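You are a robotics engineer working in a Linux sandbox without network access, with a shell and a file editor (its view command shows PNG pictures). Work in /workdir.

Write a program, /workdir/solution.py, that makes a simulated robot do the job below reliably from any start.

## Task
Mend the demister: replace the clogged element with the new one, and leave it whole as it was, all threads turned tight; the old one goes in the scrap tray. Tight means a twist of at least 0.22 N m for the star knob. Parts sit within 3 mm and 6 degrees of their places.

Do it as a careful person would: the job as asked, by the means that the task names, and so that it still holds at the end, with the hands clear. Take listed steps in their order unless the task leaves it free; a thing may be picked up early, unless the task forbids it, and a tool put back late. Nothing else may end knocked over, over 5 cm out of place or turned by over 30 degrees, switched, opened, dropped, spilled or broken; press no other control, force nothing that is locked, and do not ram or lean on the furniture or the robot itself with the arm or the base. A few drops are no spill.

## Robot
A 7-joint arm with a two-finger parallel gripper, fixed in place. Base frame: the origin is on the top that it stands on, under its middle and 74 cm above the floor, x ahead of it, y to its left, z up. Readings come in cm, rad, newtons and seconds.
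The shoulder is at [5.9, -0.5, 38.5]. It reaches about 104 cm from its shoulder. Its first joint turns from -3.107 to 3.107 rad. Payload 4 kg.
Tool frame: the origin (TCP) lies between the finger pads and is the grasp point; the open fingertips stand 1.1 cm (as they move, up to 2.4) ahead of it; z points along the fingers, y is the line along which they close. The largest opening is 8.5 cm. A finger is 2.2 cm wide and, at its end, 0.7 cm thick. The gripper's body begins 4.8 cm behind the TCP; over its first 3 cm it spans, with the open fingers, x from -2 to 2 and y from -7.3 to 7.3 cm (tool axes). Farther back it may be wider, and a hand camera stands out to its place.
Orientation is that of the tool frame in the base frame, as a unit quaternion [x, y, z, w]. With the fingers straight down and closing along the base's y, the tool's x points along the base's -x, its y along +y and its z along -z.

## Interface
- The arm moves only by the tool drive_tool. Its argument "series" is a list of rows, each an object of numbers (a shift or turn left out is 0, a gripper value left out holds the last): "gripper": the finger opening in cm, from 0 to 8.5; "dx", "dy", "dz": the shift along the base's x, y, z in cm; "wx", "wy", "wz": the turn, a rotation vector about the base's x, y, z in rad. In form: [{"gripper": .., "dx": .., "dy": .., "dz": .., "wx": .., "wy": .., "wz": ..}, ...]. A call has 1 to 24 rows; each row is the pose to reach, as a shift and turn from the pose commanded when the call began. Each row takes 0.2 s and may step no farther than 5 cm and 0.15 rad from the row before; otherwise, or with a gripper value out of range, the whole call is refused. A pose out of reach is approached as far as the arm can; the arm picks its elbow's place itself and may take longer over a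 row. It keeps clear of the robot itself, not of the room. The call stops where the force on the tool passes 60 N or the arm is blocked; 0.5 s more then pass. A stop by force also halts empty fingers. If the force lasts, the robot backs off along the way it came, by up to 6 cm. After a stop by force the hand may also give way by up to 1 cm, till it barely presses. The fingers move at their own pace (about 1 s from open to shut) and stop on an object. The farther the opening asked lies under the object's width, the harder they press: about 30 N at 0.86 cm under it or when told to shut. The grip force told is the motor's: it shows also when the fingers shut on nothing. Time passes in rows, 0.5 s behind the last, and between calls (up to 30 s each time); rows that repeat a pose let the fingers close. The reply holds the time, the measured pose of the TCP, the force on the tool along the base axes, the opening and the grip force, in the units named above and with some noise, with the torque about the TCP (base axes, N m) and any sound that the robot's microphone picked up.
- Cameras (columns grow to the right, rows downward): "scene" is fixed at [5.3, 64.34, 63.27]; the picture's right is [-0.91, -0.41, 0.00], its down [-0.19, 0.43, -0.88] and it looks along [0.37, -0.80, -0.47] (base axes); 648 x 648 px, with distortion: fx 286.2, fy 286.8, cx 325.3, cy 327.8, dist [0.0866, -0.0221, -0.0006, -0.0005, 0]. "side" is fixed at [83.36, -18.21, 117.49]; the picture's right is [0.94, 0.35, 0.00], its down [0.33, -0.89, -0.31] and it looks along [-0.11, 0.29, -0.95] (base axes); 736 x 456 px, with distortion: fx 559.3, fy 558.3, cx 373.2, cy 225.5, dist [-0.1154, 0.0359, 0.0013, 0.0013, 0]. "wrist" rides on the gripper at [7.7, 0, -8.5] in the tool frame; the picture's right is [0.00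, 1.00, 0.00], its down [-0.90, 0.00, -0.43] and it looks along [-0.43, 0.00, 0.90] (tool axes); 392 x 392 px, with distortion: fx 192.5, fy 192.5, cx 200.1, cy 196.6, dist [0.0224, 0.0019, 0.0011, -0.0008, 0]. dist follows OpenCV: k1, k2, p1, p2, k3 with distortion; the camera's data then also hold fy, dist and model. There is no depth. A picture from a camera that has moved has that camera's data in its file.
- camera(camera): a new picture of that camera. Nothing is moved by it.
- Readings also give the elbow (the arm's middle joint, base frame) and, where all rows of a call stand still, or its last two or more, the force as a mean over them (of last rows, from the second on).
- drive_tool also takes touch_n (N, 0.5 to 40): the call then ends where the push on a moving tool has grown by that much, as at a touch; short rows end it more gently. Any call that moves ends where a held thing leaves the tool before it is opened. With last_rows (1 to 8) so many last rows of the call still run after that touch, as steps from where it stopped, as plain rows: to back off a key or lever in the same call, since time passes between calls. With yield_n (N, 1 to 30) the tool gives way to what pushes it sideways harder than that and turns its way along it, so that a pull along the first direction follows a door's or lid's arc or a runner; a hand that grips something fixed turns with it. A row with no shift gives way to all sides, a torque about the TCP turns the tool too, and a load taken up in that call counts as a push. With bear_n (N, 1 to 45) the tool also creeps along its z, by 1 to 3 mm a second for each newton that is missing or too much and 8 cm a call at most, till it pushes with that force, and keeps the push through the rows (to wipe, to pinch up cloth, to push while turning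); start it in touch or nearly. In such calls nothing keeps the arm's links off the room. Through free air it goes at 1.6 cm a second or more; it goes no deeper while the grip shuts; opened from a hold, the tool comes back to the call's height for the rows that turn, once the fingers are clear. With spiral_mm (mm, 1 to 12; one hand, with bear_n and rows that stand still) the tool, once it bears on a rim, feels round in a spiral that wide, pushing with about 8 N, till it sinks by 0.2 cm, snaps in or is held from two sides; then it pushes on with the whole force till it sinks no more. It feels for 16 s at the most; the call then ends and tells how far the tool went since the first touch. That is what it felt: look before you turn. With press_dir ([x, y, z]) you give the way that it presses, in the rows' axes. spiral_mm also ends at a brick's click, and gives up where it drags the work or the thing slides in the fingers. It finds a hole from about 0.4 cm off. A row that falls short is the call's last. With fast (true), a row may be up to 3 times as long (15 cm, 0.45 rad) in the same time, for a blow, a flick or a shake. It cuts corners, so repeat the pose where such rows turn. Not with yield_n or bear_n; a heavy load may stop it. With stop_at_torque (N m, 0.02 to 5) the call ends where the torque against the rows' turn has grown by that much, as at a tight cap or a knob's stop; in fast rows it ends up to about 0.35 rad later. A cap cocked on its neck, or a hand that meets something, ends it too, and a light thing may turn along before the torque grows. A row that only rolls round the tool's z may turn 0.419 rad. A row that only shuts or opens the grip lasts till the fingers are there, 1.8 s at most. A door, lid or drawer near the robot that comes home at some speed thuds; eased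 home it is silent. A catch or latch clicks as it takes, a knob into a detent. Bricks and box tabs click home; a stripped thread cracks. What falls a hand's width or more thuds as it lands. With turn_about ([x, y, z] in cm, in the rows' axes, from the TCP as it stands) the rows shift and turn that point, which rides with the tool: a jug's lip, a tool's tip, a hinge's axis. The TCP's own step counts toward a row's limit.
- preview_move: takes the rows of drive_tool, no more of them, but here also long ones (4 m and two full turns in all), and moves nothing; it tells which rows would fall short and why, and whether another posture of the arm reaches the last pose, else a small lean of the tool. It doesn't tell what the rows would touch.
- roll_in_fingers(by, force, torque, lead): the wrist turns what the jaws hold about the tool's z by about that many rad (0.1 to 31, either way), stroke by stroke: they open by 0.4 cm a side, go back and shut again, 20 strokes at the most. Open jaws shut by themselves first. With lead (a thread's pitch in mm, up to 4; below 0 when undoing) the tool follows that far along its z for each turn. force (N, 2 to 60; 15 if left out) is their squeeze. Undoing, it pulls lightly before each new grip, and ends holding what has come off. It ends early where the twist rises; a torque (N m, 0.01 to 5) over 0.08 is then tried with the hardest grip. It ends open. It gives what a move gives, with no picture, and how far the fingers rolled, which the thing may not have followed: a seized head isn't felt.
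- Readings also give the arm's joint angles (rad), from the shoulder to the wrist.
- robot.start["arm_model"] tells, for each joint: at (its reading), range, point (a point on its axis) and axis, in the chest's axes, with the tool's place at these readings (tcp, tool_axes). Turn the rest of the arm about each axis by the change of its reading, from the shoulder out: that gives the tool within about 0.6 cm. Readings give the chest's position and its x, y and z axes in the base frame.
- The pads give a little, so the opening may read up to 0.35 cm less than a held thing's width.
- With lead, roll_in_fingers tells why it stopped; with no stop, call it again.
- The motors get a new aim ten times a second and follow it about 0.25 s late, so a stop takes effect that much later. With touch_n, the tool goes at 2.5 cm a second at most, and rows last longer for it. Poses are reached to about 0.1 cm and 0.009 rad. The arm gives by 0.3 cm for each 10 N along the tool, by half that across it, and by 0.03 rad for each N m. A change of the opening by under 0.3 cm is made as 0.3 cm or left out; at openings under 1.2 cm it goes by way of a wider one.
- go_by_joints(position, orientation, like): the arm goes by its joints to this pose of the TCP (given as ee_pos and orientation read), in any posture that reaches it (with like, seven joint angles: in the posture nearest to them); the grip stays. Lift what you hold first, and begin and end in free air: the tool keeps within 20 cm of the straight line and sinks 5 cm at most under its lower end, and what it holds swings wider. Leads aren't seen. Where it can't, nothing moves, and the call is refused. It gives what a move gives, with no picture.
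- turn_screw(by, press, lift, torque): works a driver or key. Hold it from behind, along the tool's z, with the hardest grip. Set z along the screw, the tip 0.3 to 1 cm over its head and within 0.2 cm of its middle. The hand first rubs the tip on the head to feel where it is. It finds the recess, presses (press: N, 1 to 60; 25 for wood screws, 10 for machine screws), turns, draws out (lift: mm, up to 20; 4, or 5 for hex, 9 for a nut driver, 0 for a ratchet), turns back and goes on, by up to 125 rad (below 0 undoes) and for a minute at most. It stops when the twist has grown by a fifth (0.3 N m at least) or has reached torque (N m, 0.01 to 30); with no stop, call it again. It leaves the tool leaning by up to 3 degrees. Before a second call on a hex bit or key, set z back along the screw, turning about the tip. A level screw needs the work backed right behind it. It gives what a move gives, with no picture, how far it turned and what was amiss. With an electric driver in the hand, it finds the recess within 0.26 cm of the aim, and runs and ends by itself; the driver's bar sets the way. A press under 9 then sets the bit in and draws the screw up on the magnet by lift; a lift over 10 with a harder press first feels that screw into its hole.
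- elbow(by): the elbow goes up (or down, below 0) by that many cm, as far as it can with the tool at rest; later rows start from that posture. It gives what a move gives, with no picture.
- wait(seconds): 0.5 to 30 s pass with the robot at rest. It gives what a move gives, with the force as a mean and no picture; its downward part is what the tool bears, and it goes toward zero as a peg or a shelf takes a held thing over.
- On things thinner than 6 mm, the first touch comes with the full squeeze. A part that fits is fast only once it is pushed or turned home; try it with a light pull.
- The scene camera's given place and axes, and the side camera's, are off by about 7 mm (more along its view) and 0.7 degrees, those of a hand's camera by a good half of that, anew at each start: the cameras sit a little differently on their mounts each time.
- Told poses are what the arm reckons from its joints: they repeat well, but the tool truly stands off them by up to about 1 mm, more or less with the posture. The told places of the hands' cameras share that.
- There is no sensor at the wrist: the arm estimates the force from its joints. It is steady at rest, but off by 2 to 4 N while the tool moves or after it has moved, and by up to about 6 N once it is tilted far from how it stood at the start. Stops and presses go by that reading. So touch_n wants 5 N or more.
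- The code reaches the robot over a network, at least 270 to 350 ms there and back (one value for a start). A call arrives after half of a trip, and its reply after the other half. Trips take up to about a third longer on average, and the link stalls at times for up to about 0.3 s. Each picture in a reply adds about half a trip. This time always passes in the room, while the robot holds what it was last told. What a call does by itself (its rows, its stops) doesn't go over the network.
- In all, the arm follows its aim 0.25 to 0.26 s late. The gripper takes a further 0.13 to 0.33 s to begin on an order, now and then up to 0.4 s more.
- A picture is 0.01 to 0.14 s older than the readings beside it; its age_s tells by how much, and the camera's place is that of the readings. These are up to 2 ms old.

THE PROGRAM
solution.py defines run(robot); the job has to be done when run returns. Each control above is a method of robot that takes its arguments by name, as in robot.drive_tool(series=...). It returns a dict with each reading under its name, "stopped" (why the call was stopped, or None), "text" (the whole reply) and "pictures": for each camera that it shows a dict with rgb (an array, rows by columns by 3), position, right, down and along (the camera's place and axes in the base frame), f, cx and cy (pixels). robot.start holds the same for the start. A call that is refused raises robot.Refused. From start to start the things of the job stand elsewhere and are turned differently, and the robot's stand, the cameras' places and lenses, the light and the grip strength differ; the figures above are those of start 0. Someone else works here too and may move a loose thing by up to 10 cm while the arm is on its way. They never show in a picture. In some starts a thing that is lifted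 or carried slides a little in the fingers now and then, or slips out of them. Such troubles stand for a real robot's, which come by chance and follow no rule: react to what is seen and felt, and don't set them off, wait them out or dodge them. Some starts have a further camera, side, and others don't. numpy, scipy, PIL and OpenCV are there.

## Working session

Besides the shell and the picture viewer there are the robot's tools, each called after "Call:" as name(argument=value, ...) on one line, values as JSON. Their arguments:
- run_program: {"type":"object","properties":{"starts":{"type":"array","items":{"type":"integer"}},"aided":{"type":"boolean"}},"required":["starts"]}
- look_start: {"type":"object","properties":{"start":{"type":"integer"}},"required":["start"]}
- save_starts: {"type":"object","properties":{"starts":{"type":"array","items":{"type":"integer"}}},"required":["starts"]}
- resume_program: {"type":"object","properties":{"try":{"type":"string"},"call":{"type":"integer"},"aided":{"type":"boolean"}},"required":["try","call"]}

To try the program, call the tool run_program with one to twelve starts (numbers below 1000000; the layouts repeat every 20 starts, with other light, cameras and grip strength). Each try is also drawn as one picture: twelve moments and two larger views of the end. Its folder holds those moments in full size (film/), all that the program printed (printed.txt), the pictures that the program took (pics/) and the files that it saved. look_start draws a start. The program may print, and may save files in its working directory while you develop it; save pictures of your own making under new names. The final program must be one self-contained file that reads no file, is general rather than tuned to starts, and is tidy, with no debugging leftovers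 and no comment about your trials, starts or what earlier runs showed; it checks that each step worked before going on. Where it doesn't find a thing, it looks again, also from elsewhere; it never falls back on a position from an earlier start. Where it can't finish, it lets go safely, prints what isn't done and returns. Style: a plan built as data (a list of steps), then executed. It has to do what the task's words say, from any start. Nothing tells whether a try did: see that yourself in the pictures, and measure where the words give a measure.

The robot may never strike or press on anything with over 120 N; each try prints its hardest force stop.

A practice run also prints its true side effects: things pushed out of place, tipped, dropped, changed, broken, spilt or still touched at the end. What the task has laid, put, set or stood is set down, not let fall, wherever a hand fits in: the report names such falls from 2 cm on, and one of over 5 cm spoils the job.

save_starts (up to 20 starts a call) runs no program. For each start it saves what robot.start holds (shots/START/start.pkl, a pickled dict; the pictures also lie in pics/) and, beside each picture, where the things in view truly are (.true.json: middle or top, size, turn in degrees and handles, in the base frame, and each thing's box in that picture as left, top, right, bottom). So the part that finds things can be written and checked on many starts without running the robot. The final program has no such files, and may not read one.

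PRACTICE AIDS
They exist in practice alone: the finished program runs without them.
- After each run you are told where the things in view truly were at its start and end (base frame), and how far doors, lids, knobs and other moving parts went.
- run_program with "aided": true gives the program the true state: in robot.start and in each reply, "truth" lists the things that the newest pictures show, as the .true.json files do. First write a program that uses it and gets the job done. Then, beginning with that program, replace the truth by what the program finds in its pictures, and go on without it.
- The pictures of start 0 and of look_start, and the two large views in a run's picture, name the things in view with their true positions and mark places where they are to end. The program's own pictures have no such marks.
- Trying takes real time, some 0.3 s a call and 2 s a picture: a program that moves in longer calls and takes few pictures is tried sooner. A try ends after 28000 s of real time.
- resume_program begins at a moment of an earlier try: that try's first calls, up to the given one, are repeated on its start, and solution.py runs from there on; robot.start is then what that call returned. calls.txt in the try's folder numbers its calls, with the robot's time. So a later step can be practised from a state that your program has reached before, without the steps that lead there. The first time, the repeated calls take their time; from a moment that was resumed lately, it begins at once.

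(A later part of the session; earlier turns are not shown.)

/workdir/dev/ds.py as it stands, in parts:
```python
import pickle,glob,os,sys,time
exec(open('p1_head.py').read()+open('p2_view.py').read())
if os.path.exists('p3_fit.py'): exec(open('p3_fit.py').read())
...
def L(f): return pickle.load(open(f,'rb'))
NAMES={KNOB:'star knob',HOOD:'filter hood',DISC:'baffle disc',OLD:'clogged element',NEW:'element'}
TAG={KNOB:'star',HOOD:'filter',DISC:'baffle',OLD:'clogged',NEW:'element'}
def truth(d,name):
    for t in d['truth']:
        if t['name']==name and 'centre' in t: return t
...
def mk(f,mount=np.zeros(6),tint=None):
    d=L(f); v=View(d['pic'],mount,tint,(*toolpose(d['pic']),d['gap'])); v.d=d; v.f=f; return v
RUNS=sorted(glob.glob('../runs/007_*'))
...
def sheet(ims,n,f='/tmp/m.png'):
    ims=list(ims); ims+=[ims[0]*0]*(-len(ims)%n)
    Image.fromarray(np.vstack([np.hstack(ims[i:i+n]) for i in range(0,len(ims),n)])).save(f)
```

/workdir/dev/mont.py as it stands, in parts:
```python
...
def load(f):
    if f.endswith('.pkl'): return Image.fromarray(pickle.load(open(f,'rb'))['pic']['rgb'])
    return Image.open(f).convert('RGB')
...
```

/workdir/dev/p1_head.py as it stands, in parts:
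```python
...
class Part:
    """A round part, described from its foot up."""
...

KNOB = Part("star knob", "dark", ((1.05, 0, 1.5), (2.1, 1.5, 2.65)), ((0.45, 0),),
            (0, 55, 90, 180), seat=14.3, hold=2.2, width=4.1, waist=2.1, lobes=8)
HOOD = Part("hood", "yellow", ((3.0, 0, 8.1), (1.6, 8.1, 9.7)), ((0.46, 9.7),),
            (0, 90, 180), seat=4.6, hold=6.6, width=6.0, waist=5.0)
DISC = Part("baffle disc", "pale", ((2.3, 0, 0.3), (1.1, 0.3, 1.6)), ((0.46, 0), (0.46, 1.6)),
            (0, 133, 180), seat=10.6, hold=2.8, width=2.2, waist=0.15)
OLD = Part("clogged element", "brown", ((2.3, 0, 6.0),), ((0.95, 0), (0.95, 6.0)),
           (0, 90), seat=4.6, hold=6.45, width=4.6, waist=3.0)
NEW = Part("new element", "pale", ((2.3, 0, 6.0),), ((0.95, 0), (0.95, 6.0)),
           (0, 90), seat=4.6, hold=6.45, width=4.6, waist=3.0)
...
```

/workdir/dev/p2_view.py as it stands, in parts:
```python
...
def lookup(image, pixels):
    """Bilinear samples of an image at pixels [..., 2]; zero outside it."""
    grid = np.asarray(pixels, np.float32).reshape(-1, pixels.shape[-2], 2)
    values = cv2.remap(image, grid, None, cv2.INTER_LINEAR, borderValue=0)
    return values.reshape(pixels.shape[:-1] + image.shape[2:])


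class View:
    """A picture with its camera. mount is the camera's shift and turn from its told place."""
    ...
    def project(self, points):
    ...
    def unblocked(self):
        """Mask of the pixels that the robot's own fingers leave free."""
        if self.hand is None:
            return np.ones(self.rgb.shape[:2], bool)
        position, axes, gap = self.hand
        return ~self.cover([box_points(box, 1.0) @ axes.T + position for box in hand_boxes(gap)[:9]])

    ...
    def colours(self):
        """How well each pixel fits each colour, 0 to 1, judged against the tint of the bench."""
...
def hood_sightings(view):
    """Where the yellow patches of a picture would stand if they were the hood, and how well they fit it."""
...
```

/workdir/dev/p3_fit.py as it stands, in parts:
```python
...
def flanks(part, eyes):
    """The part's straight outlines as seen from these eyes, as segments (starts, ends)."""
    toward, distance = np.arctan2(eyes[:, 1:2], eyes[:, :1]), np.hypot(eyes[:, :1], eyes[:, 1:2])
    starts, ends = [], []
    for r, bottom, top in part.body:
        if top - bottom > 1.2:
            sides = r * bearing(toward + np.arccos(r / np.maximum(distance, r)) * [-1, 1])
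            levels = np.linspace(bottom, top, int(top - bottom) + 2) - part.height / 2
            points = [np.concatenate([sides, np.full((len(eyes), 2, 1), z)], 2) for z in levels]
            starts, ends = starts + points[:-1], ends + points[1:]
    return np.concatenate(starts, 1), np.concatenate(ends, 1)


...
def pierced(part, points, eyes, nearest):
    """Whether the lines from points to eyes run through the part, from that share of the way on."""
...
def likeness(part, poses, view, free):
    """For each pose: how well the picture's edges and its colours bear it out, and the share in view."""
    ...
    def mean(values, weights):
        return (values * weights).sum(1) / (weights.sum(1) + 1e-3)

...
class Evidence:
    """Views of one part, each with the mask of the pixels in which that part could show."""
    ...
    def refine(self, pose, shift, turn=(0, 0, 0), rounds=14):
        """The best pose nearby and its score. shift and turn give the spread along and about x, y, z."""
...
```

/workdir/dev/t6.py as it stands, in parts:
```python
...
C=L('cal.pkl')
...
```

View /tmp/m.png

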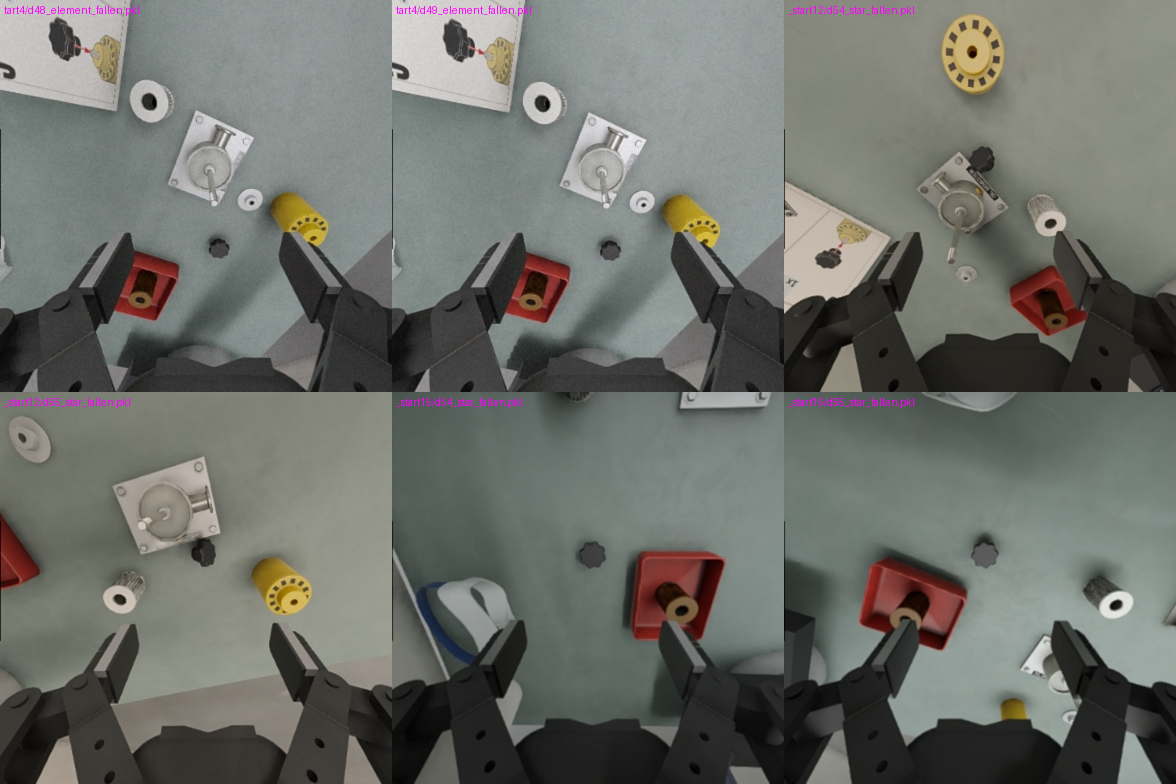

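```bash
cd /workdir/dev; cat > t9.py <<'E'
from t6 import *
np.set_printoptions(precision=2,suppress=True,linewidth=200)
ims=[]
for part in (KNOB,HOOD,DISC,OLD,NEW):
  for tag,zs in (('above',0),('down',0),('pre',0),('held',.6),('held2',.6),('over',.6),('stud22',.4)):
    R_=[]
    for run in RUNS:
      k,tint,mount,ax=C[run]
      for f in sorted(glob.glob(run+f'/d*_{TAG[part]}_{tag}.pkl'))[:1]:
        v=mk(f,mount,tint); t=truth(v.d,NAMES[part])
        if t is None or t['tilt']>3: continue
        c=np.array(t['centre']); p,R,gap=v.hand
        if np.linalg.norm(c[:2]-p[:2])>2 or (tag[0] in 'ho' and abs(c[2]-p[2])>6): continue
        z=c[2]+.3 if zs else part.height/2+(0 if c[2]<part.height/2+.2 else c[2]-part.height/2)
        pose,sc=Evidence(part,[v]).refine(np.r_[p[:2],z,0,0,0],(.3,.3,zs))
        e=R.T@(pose[:3]-c); R_.append([*e,sc,*(R.T@(pose[:3]-p))[:2]])
    if R_:
        R_=np.array(R_); print(part.name[:6],tag.ljust(6),len(R_),'mean',R_.mean(0)[:3],'sd',R_.std(0)[:3],'max',abs(R_).max(0)[:3],'sc %.2f-%.2f'%(R_[:,3].min(),R_[:,3].max()),'rel hand',R_.mean(0)[4:],R_.std(0)[4:])
E
export OMP_NUM_THREADS=1; python3 t9.py
python3 - <<'E'
from ds import *
import json
st=L('../shots/0/start.pkl')
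print([ (j['range']) for j in st['arm_model']['joints']] if 'joints' in st['arm_model'] else st['arm_model'])
for s in range(20):
    st=L(f'../shots/{s}/start.pkl'); T={}
    for f in glob.glob(f'../shots/{s}/**/*.true.json',recursive=True):
        j=json.load(open(f)); j=j if isinstance(j,list) else j.get('things')
        for t in j: T[t['name']]=t
    pol=lambda c:'r%3.0f a%5.2f'%(np.hypot(c[0]-6,c[1]),np.arctan2(c[1],c[0]-6))
    sv=View(st['pictures']['scene']); k=np.array(T['star knob']['centre'][:2])
    print(s,'hand',pol(st['ee_pos']),'z%.0f'%st['ee_pos'][2],'|',' | '.join(n[:5]+' '+pol(T[n].get('centre') or T[n]['top']) for n in ('star knob','element','scrap tray','leaflet') if n in T),list(st['pictures']),' '.join('%.1f/%.2f'%(np.linalg.norm(xy-k),q) for xy,q in hood_sightings(sv) if q>.25))
E
```

```text
star k above  12 mean [ 0.01 -0.01  0.08] sd [0.04 0.05 0.  ] max [0.06 0.09 0.08] sc 0.71-0.82 rel hand [ 0.09 -0.02] [0.06 0.08]
star k down   12 mean [ 0.04 -0.    0.07] sd [0.04 0.05 0.  ] max [0.13 0.11 0.08] sc 0.65-0.75 rel hand [ 0.05 -0.01] [0.04 0.04]
star k pre    11 mean [0.04 0.   0.07] sd [0.05 0.05 0.  ] max [0.11 0.08 0.08] sc 0.67-0.78 rel hand [ 0.   -0.01] [0.08 0.06]
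star k held   12 mean [-0.13  0.04  0.22] sd [0.07 0.05 0.06] max [0.25 0.13 0.32] sc 0.73-0.93 rel hand [-0.14  0.01] [0.06 0.02]
star k held2  12 mean [-0.11  0.    0.22] sd [0.09 0.05 0.06] max [0.24 0.12 0.31] sc 0.85-0.96 rel hand [-0.14  0.01] [0.07 0.02]
star k over   11 mean [-0.13  0.03  0.21] sd [0.06 0.05 0.04] max [0.21 0.11 0.27] sc 0.72-0.91 rel hand [-0.18 -0.  ] [0.08 0.02]
hood above  11 mean [-0.02 -0.    0.05] sd [0.05 0.06 0.  ] max [0.15 0.11 0.05] sc 0.90-1.00 rel hand [ 0.04 -0.02] [0.07 0.06]
hood down   11 mean [-0.05  0.01  0.05] sd [0.05 0.05 0.  ] max [0.15 0.11 0.05] sc 0.75-0.91 rel hand [-0.05 -0.  ] [0.09 0.02]
hood pre    12 mean [-0.04  0.02 -0.  ] sd [0.08 0.04 0.  ] max [0.19 0.08 0.  ] sc 0.73-0.92 rel hand [-0.03  0.02] [0.08 0.06]
hood held   11 mean [-0.12  0.01  0.07] sd [0.04 0.05 0.07] max [0.2  0.11 0.15] sc 0.85-0.92 rel hand [-0.13 -0.  ] [0.06 0.02]
hood held2  11 mean [-0.13  0.02  0.09] sd [0.05 0.05 0.04] max [0.21 0.09 0.17] sc 0.75-0.93 rel hand [-0.15 -0.01] [0.07 0.02]
hood over   10 mean [-0.15  0.03  0.06] sd [0.06 0.05 0.04] max [0.26 0.11 0.12] sc 0.82-0.91 rel hand [-0.14  0.01] [0.06 0.02]
hood stud22 12 mean [-0.04  0.04  0.15] sd [0.05 0.04 0.08] max [0.15 0.1  0.31] sc 0.81-0.92 rel hand [-0.03  0.04] [0.08 0.1 ]
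baffle above  10 mean [-0.12  0.04  0.  ] sd [0.05 0.06 0.  ] max [0.2  0.12 0.  ] sc 1.08-1.52 rel hand [-0.12  0.01] [0.1  0.06]
baffle down   10 mean [-0.13  0.05  0.  ] sd [0.04 0.06 0.  ] max [0.2  0.12 0.  ] sc 0.93-1.58 rel hand [-0.16  0.01] [0.05 0.02]
baffle pre    11 mean [-0.07  0.04 -0.  ] sd [0.04 0.05 0.  ] max [0.15 0.1  0.  ] sc 0.72-0.99 rel hand [-0.08  0.04] [0.06 0.07]
baffle held   10 mean [-0.09  0.02 -0.01] sd [0.11 0.04 0.13] max [0.39 0.12 0.21] sc 0.81-0.96 rel hand [-0.12  0.01] [0.12 0.03]
baffle held2  10 mean [-0.19  0.    0.08] sd [0.1  0.06 0.11] max [0.35 0.12 0.27] sc 0.81-1.20 rel hand [-0.19 -0.02] [0.1  0.03]
baffle over   11 mean [-0.22 -0.01  0.16] sd [0.19 0.07 0.32] max [0.75 0.12 1.11] sc 0.66-0.94 rel hand [-0.22 -0.01] [0.23 0.05]
baffle stud22 11 mean [-0.05  0.04 -0.05] sd [0.05 0.04 0.1 ] max [0.11 0.14 0.25] sc 0.84-1.11 rel hand [-0.08  0.06] [0.06 0.06]
clogge above  11 mean [-0.06 -0.   -0.  ] sd [0.08 0.05 0.  ] max [0.28 0.09 0.  ] sc 0.70-1.07 rel hand [-0.    0.03] [0.11 0.06]
clogge down   11 mean [-0.07  0.   -0.  ] sd [0.09 0.04 0.  ] max [0.34 0.08 0.  ] sc 0.59-1.13 rel hand [-0.05  0.01] [0.11 0.05]
clogge pre    12 mean [-0.02  0.01  0.  ] sd [0.05 0.05 0.  ] max [0.1  0.09 0.  ] sc 0.50-1.04 rel hand [-0.01  0.05] [0.07 0.08]
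clogge held   11 mean [-0.09  0.    0.12] sd [0.09 0.05 0.15] max [0.25 0.08 0.58] sc 0.69-1.15 rel hand [-0.08 -0.01] [0.09 0.03]
clogge held2  11 mean [-0.08  0.03  0.14] sd [0.08 0.05 0.16] max [0.25 0.13 0.62] sc 0.70-1.07 rel hand [-0.08  0.01] [0.09 0.03]
clogge over   8 mean [-0.1   0.03  0.09] sd [0.08 0.03 0.06] max [0.2  0.1  0.19] sc 0.98-1.12 rel hand [-0.12  0.  ] [0.09 0.02]
clogge stud22 12 mean [-0.01  0.01 -0.04] sd [0.05 0.07 0.11] max [0.13 0.14 0.26] sc 0.57-1.02 rel hand [-0.02  0.02] [0.06 0.11]
new el pre    7 mean [ 0.01  0.02 -0.  ] sd [0.06 0.03 0.  ] max [0.14 0.07 0.  ] sc 0.76-0.99 rel hand [-0.05 -0.04] [0.07 0.11]
new el over   6 mean [0.   0.05 0.  ] sd [0.1  0.04 0.08] max [0.17 0.1  0.16] sc 0.73-1.03 rel hand [-0.05  0.01] [0.14 0.02]
{'at': [-0.17157, 0.35779, 0.48485, 1.531, -0.17139, 1.29434, -2.46528], 'range': [[-3.05433, 3.05433], [-2.19911, 2.19911], [-3.05433, 3.05433], [0.03491, 2.53073], [-3.05433, 3.05433], [-2.04204, 2.04204], [-3.05433, 3.05433]], 'point': [[6.0, 0.0, -12.83], [5.91, -0.53, 0.0], [13.06, -2.42, 19.71], [20.69, -3.17, 39.31], [36.7, -15.22, 33.53], [44.65, -21.59, 30.64], [44.68, -21.57, 13.9]], 'axis': [[0.0, 0.0, 1.0], [0.1708, 0.9853, 0.0], [-0.3451, 0.0598, -0.9367], [0.5812, 0.7972, -0.1632], [-0.7501, 0.6026, 0.2724], [0.6265, 0.7795, 0.0008], [-0.0009, -0.0003, 1.0]], 'slides': [False, False, False, False, False, False, False], 'tcp': [44.69, -21.56, -0.31], 'tool_axes': [[-1.0, 0.0006, -0.0009], [0.0006, 1.0, 0.0003], [0.0009, 0.0003, -1.0]]}
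0 hand r 44 a-0.51 z38 | star  r 57 a 0.34 | eleme r 81 a 0.15 | scrap r 31 a 0.74 ['scene', 'wrist', 'side'] 0.1/0.80
1 hand r 44 a 1.35 z44 | star  r 41 a 0.79 | eleme r 44 a 1.31 | scrap r 72 a 0.76 ['scene', 'wrist', 'side'] 0.4/0.83
2 hand r 40 a-0.25 z40 | star  r 59 a 0.42 | eleme r 72 a 0.14 | scrap r 35 a 0.85 ['scene', 'wrist', 'side'] 1.7/0.73
3 hand r 48 a-0.21 z38 | star  r 57 a 0.53 | eleme r 52 a 0.15 | scrap r 36 a 1.04 ['scene', 'wrist', 'side'] 1.4/0.82
4 hand r 40 a 0.09 z38 | star  r 59 a 0.42 | eleme r 69 a 0.53 | scrap r 35 a 0.85 ['scene', 'wrist', 'side'] 1.1/0.78
5 hand r 44 a 1.30 z39 | star  r 55 a 0.46 | eleme r 76 a 0.34 | scrap r 32 a 0.97 ['scene', 'wrist', 'side'] 31.2/0.30 1.4/0.77
6 hand r 42 a 0.93 z43 | star  r 61 a 0.49 | eleme r 72 a 0.25 | scrap r 39 a 0.93 ['scene', 'wrist', 'side'] 2.1/0.74
7 hand r 36 a 0.30 z45 | star  r 53 a 0.58 | eleme r 46 a 0.30 | scrap r 34 a 1.17 ['scene', 'wrist', 'side'] 2.5/0.79 39.6/0.33
8 hand r 44 a 1.35 z38 | star  r 53 a 0.58 | eleme r 65 a 0.54 | scrap r 34 a 1.17 ['scene', 'wrist', 'side'] 0.6/0.80
9 hand r 42 a-0.09 z37 | star  r 45 a 0.71 | eleme r 66 a 0.47 | scrap r 31 a 1.47 ['scene', 'wrist', 'side'] 2.7/0.77
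10 hand r 48 a 0.60 z39 | star  r 59 a 0.42 | eleme r 60 a 0.06 | scrap r 35 a 0.85 ['scene', 'wrist', 'side'] 0.6/0.71
11 hand r 45 a-1.40 z35 | star  r 61 a-1.36 | eleme r 78 a-1.66 | scrap r 33 a-1.09 ['scene', 'wrist', 'side'] 3.2/0.74
12 hand r 43 a 0.49 z37 | star  r 55 a 0.46 | eleme r 43 a 0.38 | scrap r 32 a 0.97 ['scene', 'wrist', 'side'] 1.4/0.80
13 hand r 40 a 0.43 z40 | star  r 59 a 0.42 | eleme r 68 a 0.20 | scrap r 35 a 0.85 ['scene', 'wrist', 'side'] 3.7/0.84
14 hand r 44 a 1.04 z44 | star  r 57 a 0.53 | eleme r 73 a 0.50 | scrap r 36 a 1.04 ['scene', 'wrist', 'side'] 0.9/0.74
15 hand r 48 a 0.64 z42 | star  r 55 a 0.46 | eleme r 61 a 0.69 | scrap r 32 a 0.97 ['scene', 'wrist', 'side'] 3.4/0.82
16 hand r 45 a 0.16 z37 | star  r 57 a 0.53 | eleme r 68 a 0.43 | scrap r 36 a 1.04 ['scene', 'wrist', 'side'] 2.9/0.73
17 hand r 42 a-0.06 z44 | star  r 55 a 0.46 | eleme r 65 a 0.40 | scrap r 32 a 0.97 ['scene', 'wrist', 'side'] 39.5/0.31 1.8/0.81
18 hand r 43 a 1.18 z35 | star  r 59 a 0.42 | eleme r 78 a 0.37 | scrap r 35 a 0.85 ['scene', 'wrist', 'side'] 3.7/0.77
19 hand r 43 a 1.16 z36 | star  r 39 a 1.10 | eleme r 48 a 0.94 | scrap r 69 a 1.28 ['scene', 'wrist', 'side'] 0.4/0.79
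```

```bash
cd /workdir/dev; cat > t10.py <<'E'
from t6 import *
ims=[]
for part in (KNOB,HOOD,DISC,NEW,OLD):
    rs=np.arange(0.2,part.radius+.5,.025); zs=np.arange(-.6,part.height+.6,.025)
    if part.height>5: zs=np.r_[np.arange(-.6,.7,.025),np.arange(part.height-2.4,part.height+.6,.025)]
    acc=np.zeros((len(zs),len(rs))); cnt=acc*0+1e-3
    th=np.arange(48)*2*np.pi/48
    for run in RUNS:
      k,tint,mount,ax=C[run]
      for tag in ('above','held2','over','pre','v','view','fallen'):
       for f in sorted(glob.glob(run+f'/d*_{TAG[part]}_{tag}.pkl'))[:1]:
        v=mk(f,mount,tint); t=truth(v.d,NAMES[part])
        if t is None or t['tilt']>1: continue
        c=np.array(t['centre'])
        if np.linalg.norm(c[:2]-v.hand[0][:2])>3: continue
        if c[2]<part.height/2+.15: c[2]=part.height/2
        foot=c-[0,0,part.height/2]
        P=np.stack(np.broadcast_arrays(rs[None,:,None]*np.cos(th),rs[None,:,None]*np.sin(th),zs[:,None,None]),-1)
        px=v.project(P+foot); d=np.roll(px,1,2)-np.roll(px,-1,2); d/=np.linalg.norm(d,axis=-1,keepdims=True)
        S=lookup(v.slopes,px); w=lookup(v.unblocked.astype(np.float32),px)
        e=(v.eye-foot)
        sh=Part('x','x',tuple((r-.25,b+.0,t_-.2) for r,b,t_ in part.body),(),(),0,0,0,0)
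        w=w*~pierced(sh,P.reshape(-1,3)-[0,0,sh.height/2],(e-[0,0,sh.height/2])[None],0.)[0].reshape(w.shape)
        ac=np.maximum(S[...,0]*d[...,1]**2-2*S[...,1]*d[...,0]*d[...,1]+S[...,2]*d[...,0]**2,0)
        acc+=(ac**.25*w).sum(-1); cnt+=w.sum(-1)
    m=acc/np.maximum(cnt,cnt.max()*.25)
    pk=(m==ndimage.maximum_filter(m,9))&(m>.15)
    print(part.name,[(round(rs[j],2),round(zs[i],2),round(m[i,j],2)) for i,j in zip(*np.nonzero(pk))])
    im=cv2.applyColorMap(np.clip(m/m.max()*255,0,255).astype(np.uint8),cv2.COLORMAP_TURBO)[...,::-1].copy()
    for r,z in [(r,z) for r,b,t in part.body for z in (b,t)]+list(part.bores):
        im[abs(zs-z).argmin(),abs(rs-r).argmin()]=255
    im=cv2.resize(im[::-1],None,fx=2.5,fy=2.5,interpolation=cv2.INTER_NEAREST); o=np.zeros((460,340,3),np.uint8); o[:im.shape[0],:im.shape[1]]=im[:460,:340]; ims.append(o)
sheet(ims,5)
E
python3 t10.py | sed 's/np.float64//g'
```

```text
star knob [((0.75), (-0.6), (0.18)), ((1.77), (1.2), (0.3)), ((2.0), (1.63), (0.3)), ((2.05), (2.43), (0.29))]
hood [((2.97), (0.15), (0.29)), ((2.92), (7.58), (0.25)), ((2.95), (8.08), (0.28)), ((1.87), (8.13), (0.26)), ((1.32), (8.35), (0.19)), ((2.65), (8.35), (0.26)), ((2.1), (9.2), (0.22)), ((1.32), (9.38), (0.21)), ((0.45), (9.73), (0.38)), ((1.55), (9.75), (0.28))]
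baffle disc [((2.02), (-0.45), (0.34)), ((2.28), (0.45), (0.37)), ((0.82), (0.85), (0.27)), ((1.27), (1.38), (0.19)), ((0.42), (1.65), (0.48)), ((1.02), (1.7), (0.22)), ((1.4), (2.18), (0.19))]
new element [((1.95), (-0.47), (0.24)), ((1.97), (-0.3), (0.25)), ((2.0), (-0.12), (0.25)), ((2.3), (0.25), (0.26)), ((2.25), (0.68), (0.26)), ((2.22), (5.47), (0.31)), ((0.92), (5.92), (0.53)), ((2.32), (5.97), (0.36))]
clogged element [((2.25), (0.15), (0.36)), ((2.02), (5.2), (0.31)), ((0.95), (5.97), (0.39)), ((2.32), (5.97), (0.31))]
```

View /tmp/m.png

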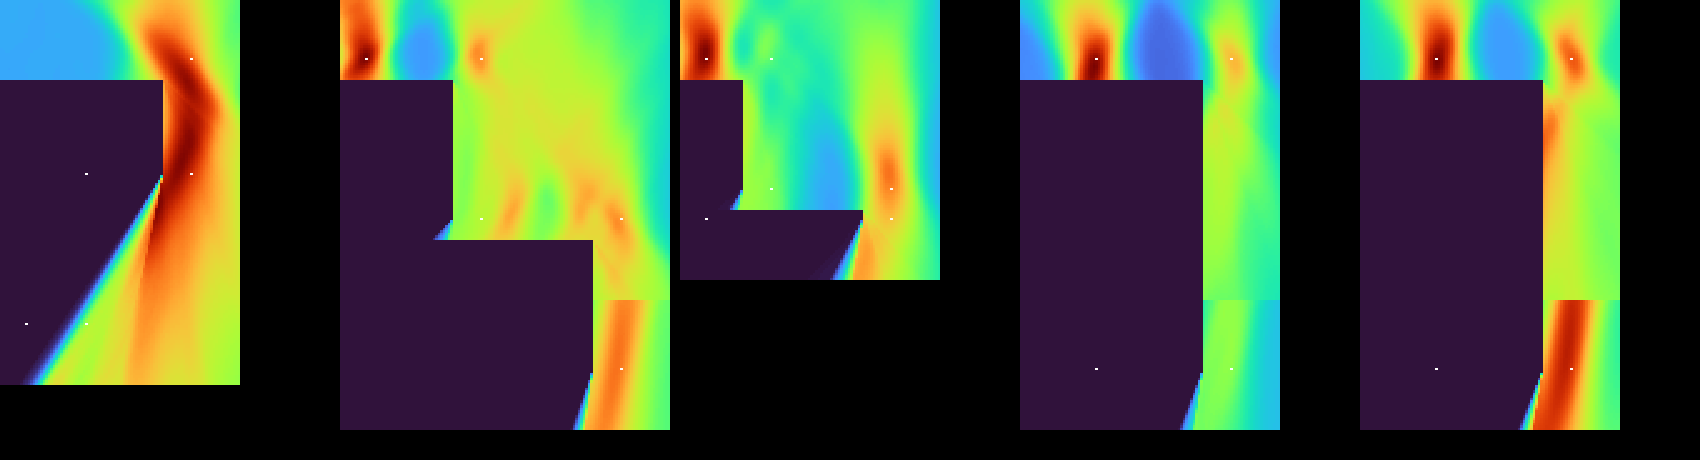

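```bash
cd /workdir/dev; cat > t11.py <<'E'
from t6 import *
import ds
def data(part):
    out=[]
    for run in RUNS:
      k,tint,mount,ax=C[run]
      for tag in ('above','held2','over','pre','view'):
       for f in sorted(glob.glob(run+f'/d*_{TAG[part]}_{tag}.pkl'))[:1]:
        v=mk(f,mount,tint); t=truth(v.d,NAMES[part])
        if t is None or t['tilt']>1: continue
        c=np.array(t['centre']); H=t['size'][2]
        if np.linalg.norm(c[:2]-v.hand[0][:2])>3: continue
        c[2]-=H/2
        if c[2]<.15: c[2]=0
        v.m=v.unblocked.astype(np.float32); v.slopes; v.colours={part.colour:v.colours[part.colour]}; del v.tones, v.rgb
        out.append((v,c))
    return out
def ev(part,D):
    s=0
    for v,c in D:
        sp=np.arange(0,np.pi/4,.05) if part.lobes else [0]
        P=np.array([np.r_[c+[0,0,part.height/2],0,0,a] for a in sp])
        s+=likeness(part,P,v,v.m)[0].max()
    return s/len(D)
def opt(base,make,x):
    D=data(base); x=np.array(x,float); best=ev(make(x),D); print(base.name,len(D),best)
    for st in (.08,.04,.02):
      for rep in range(2):
        for i in range(len(x)):
            for sg in (1,-1):
                y=x.copy(); y[i]+=sg*st; s=ev(make(y),D)
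                if s>best: best,x=s,y; break
    print('  ',np.round(x,2),best)
from dataclasses import replace
def mk_knob(x):
    ds.LOBE_DEPTH=x[3]; return replace(KNOB,body=((1.05,0,x[1]),(x[0],x[1],x[2])))
opt(KNOB,mk_knob,[2.1,1.5,2.65,.26])
opt(HOOD,lambda x:replace(HOOD,body=((x[0],x[5],x[1]),(x[2],x[1],x[3])),bores=((x[4],x[3]),)),[3,8.1,1.6,9.7,.46,0])
opt(DISC,lambda x:replace(DISC,body=((x[0],0,x[1]),(x[2],x[1],x[3])),bores=((x[4],0),(x[4],x[3]))),[2.3,.4,1.1,1.6,.46])
E
python3 t11.py; python3 - <<'E'
from ds import *
d=L(sorted(glob.glob(RUNS[0]+'/d*_empty.pkl'))[0])
for t in d['truth']: print(t)
E
```

```text
star knob 58 0.11744221845498157
   [2.1  1.62 2.57 0.26] 0.12818602451126923
hood 55 0.1470800074939056
   [2.94 8.1  1.56 9.72 0.48 0.06] 0.1572014684086023
baffle disc 52 0.19351598087650707
{'name': 'element', 'centre': [17.1, 42.4, 3.0], 'size': [4.6, 4.6, 6.0], 'yaw': 43.0, 'tilt': 0, 'foot_top_z': [0.0, 6.0]}
{'name': 'filter hood', 'centre': [53.1, 30.4, 4.9], 'size': [6.0, 6.0, 9.7], 'yaw': -147.0, 'tilt': 0, 'foot_top_z': [0.0, 9.7]}
{'name': 'star knob', 'centre': [39.0, 46.0, 1.4], 'size': [4.2, 4.2, 2.7], 'yaw': 53.0, 'tilt': 0, 'foot_top_z': [0.0, 2.7]}
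{'name': 'scrap tray', 'top': [58.0, 49.5, 0.4], 'size': [14.0, 11.0], 'yaw': -135.0}
{'name': 'leaflet', 'centre': [37.7, -3.7, 13.3], 'size': [42.0, 19.3, 26.5], 'yaw': -140.0, 'tilt': 0, 'foot_top_z': [0.0, 26.5]}
{'name': 'scrap tray', 'centre': [58.0, 49.5, 2.0], 'size': [15.0, 12.0, 4.0], 'yaw': -135.0, 'tilt': 0, 'foot_top_z': [0.0, 4.0]}Traceback (most recent call last):
  File "/workdir/dev/t11.py", line 39, in <module>
    opt(DISC,lambda x:replace(DISC,body=((x[0],0,x[1]),(x[2],x[1],x[3])),bores=((x[4],0),(x[4],x[3]))),[2.3,.4,1.1,1.6,.46])
    ~~~^^^^^^^^^^^^^^^^^^^^^^^^^^^^^^^^^^^^^^^^^^^^^^^^^^^^^^^^^^^^^^^^^^^^^^^^^^^^^^^^^^^^^^^^^^^^^^^^^^^^^^^^^^^^^^^^^^^^^
  File "/workdir/dev/t11.py", line 31, in opt
    y=x.copy(); y[i]+=sg*st; s=ev(make(y),D)
                               ~~^^^^^^^^^^^
  File "/workdir/dev/t11.py", line 23, in ev
    s+=likeness(part,P,v,v.m)[0].max()
       ~~~~~~~~^^^^^^^^^^^^^^
  File "<string>", line 72, in likeness
  File "<string>", line 30, in flanks
ValueError: need at least one array to concatenate
```

```bash
cd /workdir/dev; sed -i 's/if top - bottom > 1.2:/if top - bottom > 0.8 and (r < part.radius or not part.lobes):/' p3_fit.py; sed -i '/^opt(KNOB/d;/^opt(HOOD/d' t11.py; python3 t11.py; python3 - <<'E'
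s=open('p1_head.py').read()
s=s.replace('((1.05, 0, 1.5), (2.1, 1.5, 2.65))','((1.05, 0, 1.6), (2.1, 1.6, 2.6))')
s=s.replace('((3.0, 0, 8.1), (1.6, 8.1, 9.7)), ((0.46, 9.7),)','((2.96, 0, 8.1), (1.56, 8.1, 9.7)), ((0.47, 9.7),)')
s=s.replace('((2.3, 0, 0.3), (1.1, 0.3, 1.6)), ((0.46, 0), (0.46, 1.6))','((2.28, 0, 0.4), (1.06, 0.4, 1.6)), ((0.45, 0), (0.45, 1.6))')
open('p1_head.py','w').write(s)
E
python3 t9.py | head -21
```

```text
baffle disc 52 0.19351598087650707
   [2.24 0.46 1.04 1.68 0.48] 0.20707928344651996
star k above  12 mean [ 0.   -0.01  0.1 ] sd [0.05 0.05 0.  ] max [0.08 0.11 0.1 ] sc 0.72-0.83 rel hand [ 0.08 -0.02] [0.06 0.08]
star k down   12 mean [ 0.01 -0.    0.1 ] sd [0.04 0.05 0.  ] max [0.1  0.11 0.1 ] sc 0.49-0.76 rel hand [ 0.02 -0.01] [0.04 0.04]
star k pre    11 mean [0.01 0.   0.1 ] sd [0.05 0.05 0.  ] max [0.09 0.09 0.1 ] sc 0.67-0.79 rel hand [-0.03 -0.01] [0.08 0.06]
star k held   12 mean [-0.03  0.03  0.12] sd [0.07 0.06 0.05] max [0.16 0.12 0.18] sc 0.72-0.95 rel hand [-0.05 -0.  ] [0.06 0.02]
star k held2  12 mean [-0.01 -0.    0.1 ] sd [0.08 0.06 0.06] max [0.14 0.12 0.17] sc 0.59-0.98 rel hand [-0.04 -0.  ] [0.07 0.02]
star k over   11 mean [-0.04  0.03  0.11] sd [0.06 0.05 0.03] max [0.1  0.11 0.15] sc 0.74-0.95 rel hand [-0.09 -0.  ] [0.08 0.02]
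hood above  11 mean [ 0.01 -0.01  0.05] sd [0.05 0.06 0.  ] max [0.12 0.12 0.05] sc 0.89-1.01 rel hand [ 0.06 -0.02] [0.07 0.06]
hood down   11 mean [-0.01  0.    0.05] sd [0.05 0.05 0.  ] max [0.1  0.12 0.05] sc 0.77-0.90 rel hand [-0.01 -0.01] [0.09 0.02]
hood pre    12 mean [ 0.03  0.02 -0.  ] sd [0.06 0.04 0.  ] max [0.1  0.07 0.  ] sc 0.79-0.94 rel hand [0.04 0.02] [0.07 0.06]
hood held   11 mean [-0.06  0.02  0.01] sd [0.04 0.05 0.05] max [0.12 0.1  0.1 ] sc 0.83-0.91 rel hand [-0.06  0.01] [0.06 0.03]
hood held2  11 mean [-0.04  0.02  0.01] sd [0.05 0.05 0.07] max [0.14 0.1  0.15] sc 0.77-0.93 rel hand [-0.06 -0.01] [0.07 0.02]
hood over   10 mean [-0.08  0.03 -0.02] sd [0.07 0.06 0.05] max [0.19 0.12 0.13] sc 0.81-0.92 rel hand [-0.06  0.01] [0.07 0.03]
hood stud22 12 mean [ 0.07  0.03 -0.08] sd [0.05 0.04 0.09] max [0.14 0.1  0.22] sc 0.81-0.93 rel hand [0.08 0.04] [0.09 0.09]
baffle above  10 mean [-0.08  0.05  0.  ] sd [0.05 0.06 0.  ] max [0.16 0.12 0.  ] sc 1.07-1.48 rel hand [-0.08  0.01] [0.1  0.06]
baffle down   10 mean [-0.08  0.05 -0.  ] sd [0.03 0.07 0.  ] max [0.11 0.13 0.  ] sc 0.89-1.52 rel hand [-0.1   0.02] [0.04 0.02]
baffle pre    11 mean [-0.02  0.04 -0.  ] sd [0.04 0.05 0.  ] max [0.08 0.09 0.  ] sc 0.73-0.99 rel hand [-0.04  0.04] [0.06 0.07]
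baffle held   10 mean [ 0.    0.03 -0.07] sd [0.12 0.05 0.11] max [0.32 0.15 0.2 ] sc 0.82-0.93 rel hand [-0.03  0.02] [0.11 0.04]
baffle held2  10 mean [-0.08  0.02 -0.01] sd [0.1  0.06 0.13] max [0.3  0.11 0.26] sc 0.78-1.17 rel hand [-0.08 -0.  ] [0.09 0.03]
baffle over   11 mean [-0.12 -0.    0.09] sd [0.19 0.08 0.33] max [0.7  0.13 1.11] sc 0.66-0.92 rel hand [-0.13  0.  ] [0.24 0.05]
baffle stud22 11 mean [-0.    0.03 -0.08] sd [0.06 0.04 0.14] max [0.14 0.11 0.41] sc 0.83-1.09 rel hand [-0.04  0.06] [0.07 0.06]
clogge above  11 mean [-0.06 -0.   -0.  ] sd [0.08 0.05 0.  ] max [0.28 0.09 0.  ] sc 0.70-1.07 rel hand [-0.    0.03] [0.11 0.06]
```

```bash
cd /workdir/dev; cat > t12.py <<'E'
from t6 import *
ims=[];im2=[]
for run in RUNS:
    k,tint,mount,ax=C[run]
    vs=[mk(f,mount,tint) for f in sorted(glob.glob(run+'/d*_survey.pkl'))]
    P=np.dstack([CELLS,0*CELLS[...,0]])
    b=sum(lookup(v.colours['bench']*v.unblocked,v.project(P))>.5 for v in vs)
    seen=sum(lookup(v.unblocked.astype(np.float32),v.project(P))>.5 for v in vs)
    im=np.dstack([b*60,b*60,(seen>0)*120+b*30]).astype(np.uint8)[::-1,::-1]
    ims.append(cv2.resize(im[:190,:190],None,fx=1.5,fy=1.5,interpolation=cv2.INTER_NEAREST))
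    v=mk(glob.glob(run+'/d*_empty.pkl')[0],mount,tint); by=np.radians([t for t in v.d['truth']+L(glob.glob(run+'/d*_survey.pkl')[0])['truth'] if t['name']=='scrap tray'][0]['yaw'])
    g=np.moveaxis(np.mgrid[-14.25:14.25:.1,-14.25:14.25:.1],0,-1)@np.array([[np.cos(by),np.sin(by)],[-np.sin(by),np.cos(by)]])+k
    a=lookup(v.rgb,v.project(np.dstack([g,0*g[...,0]+.6]))).astype(np.uint8); a[142::50,::3]=255; a[42::50,::3]=255; a[::3,42::50]=255
    im2.append(a)
sheet(ims+im2[:6],6)
E
python3 t12.py
```

```text
(no output)
```

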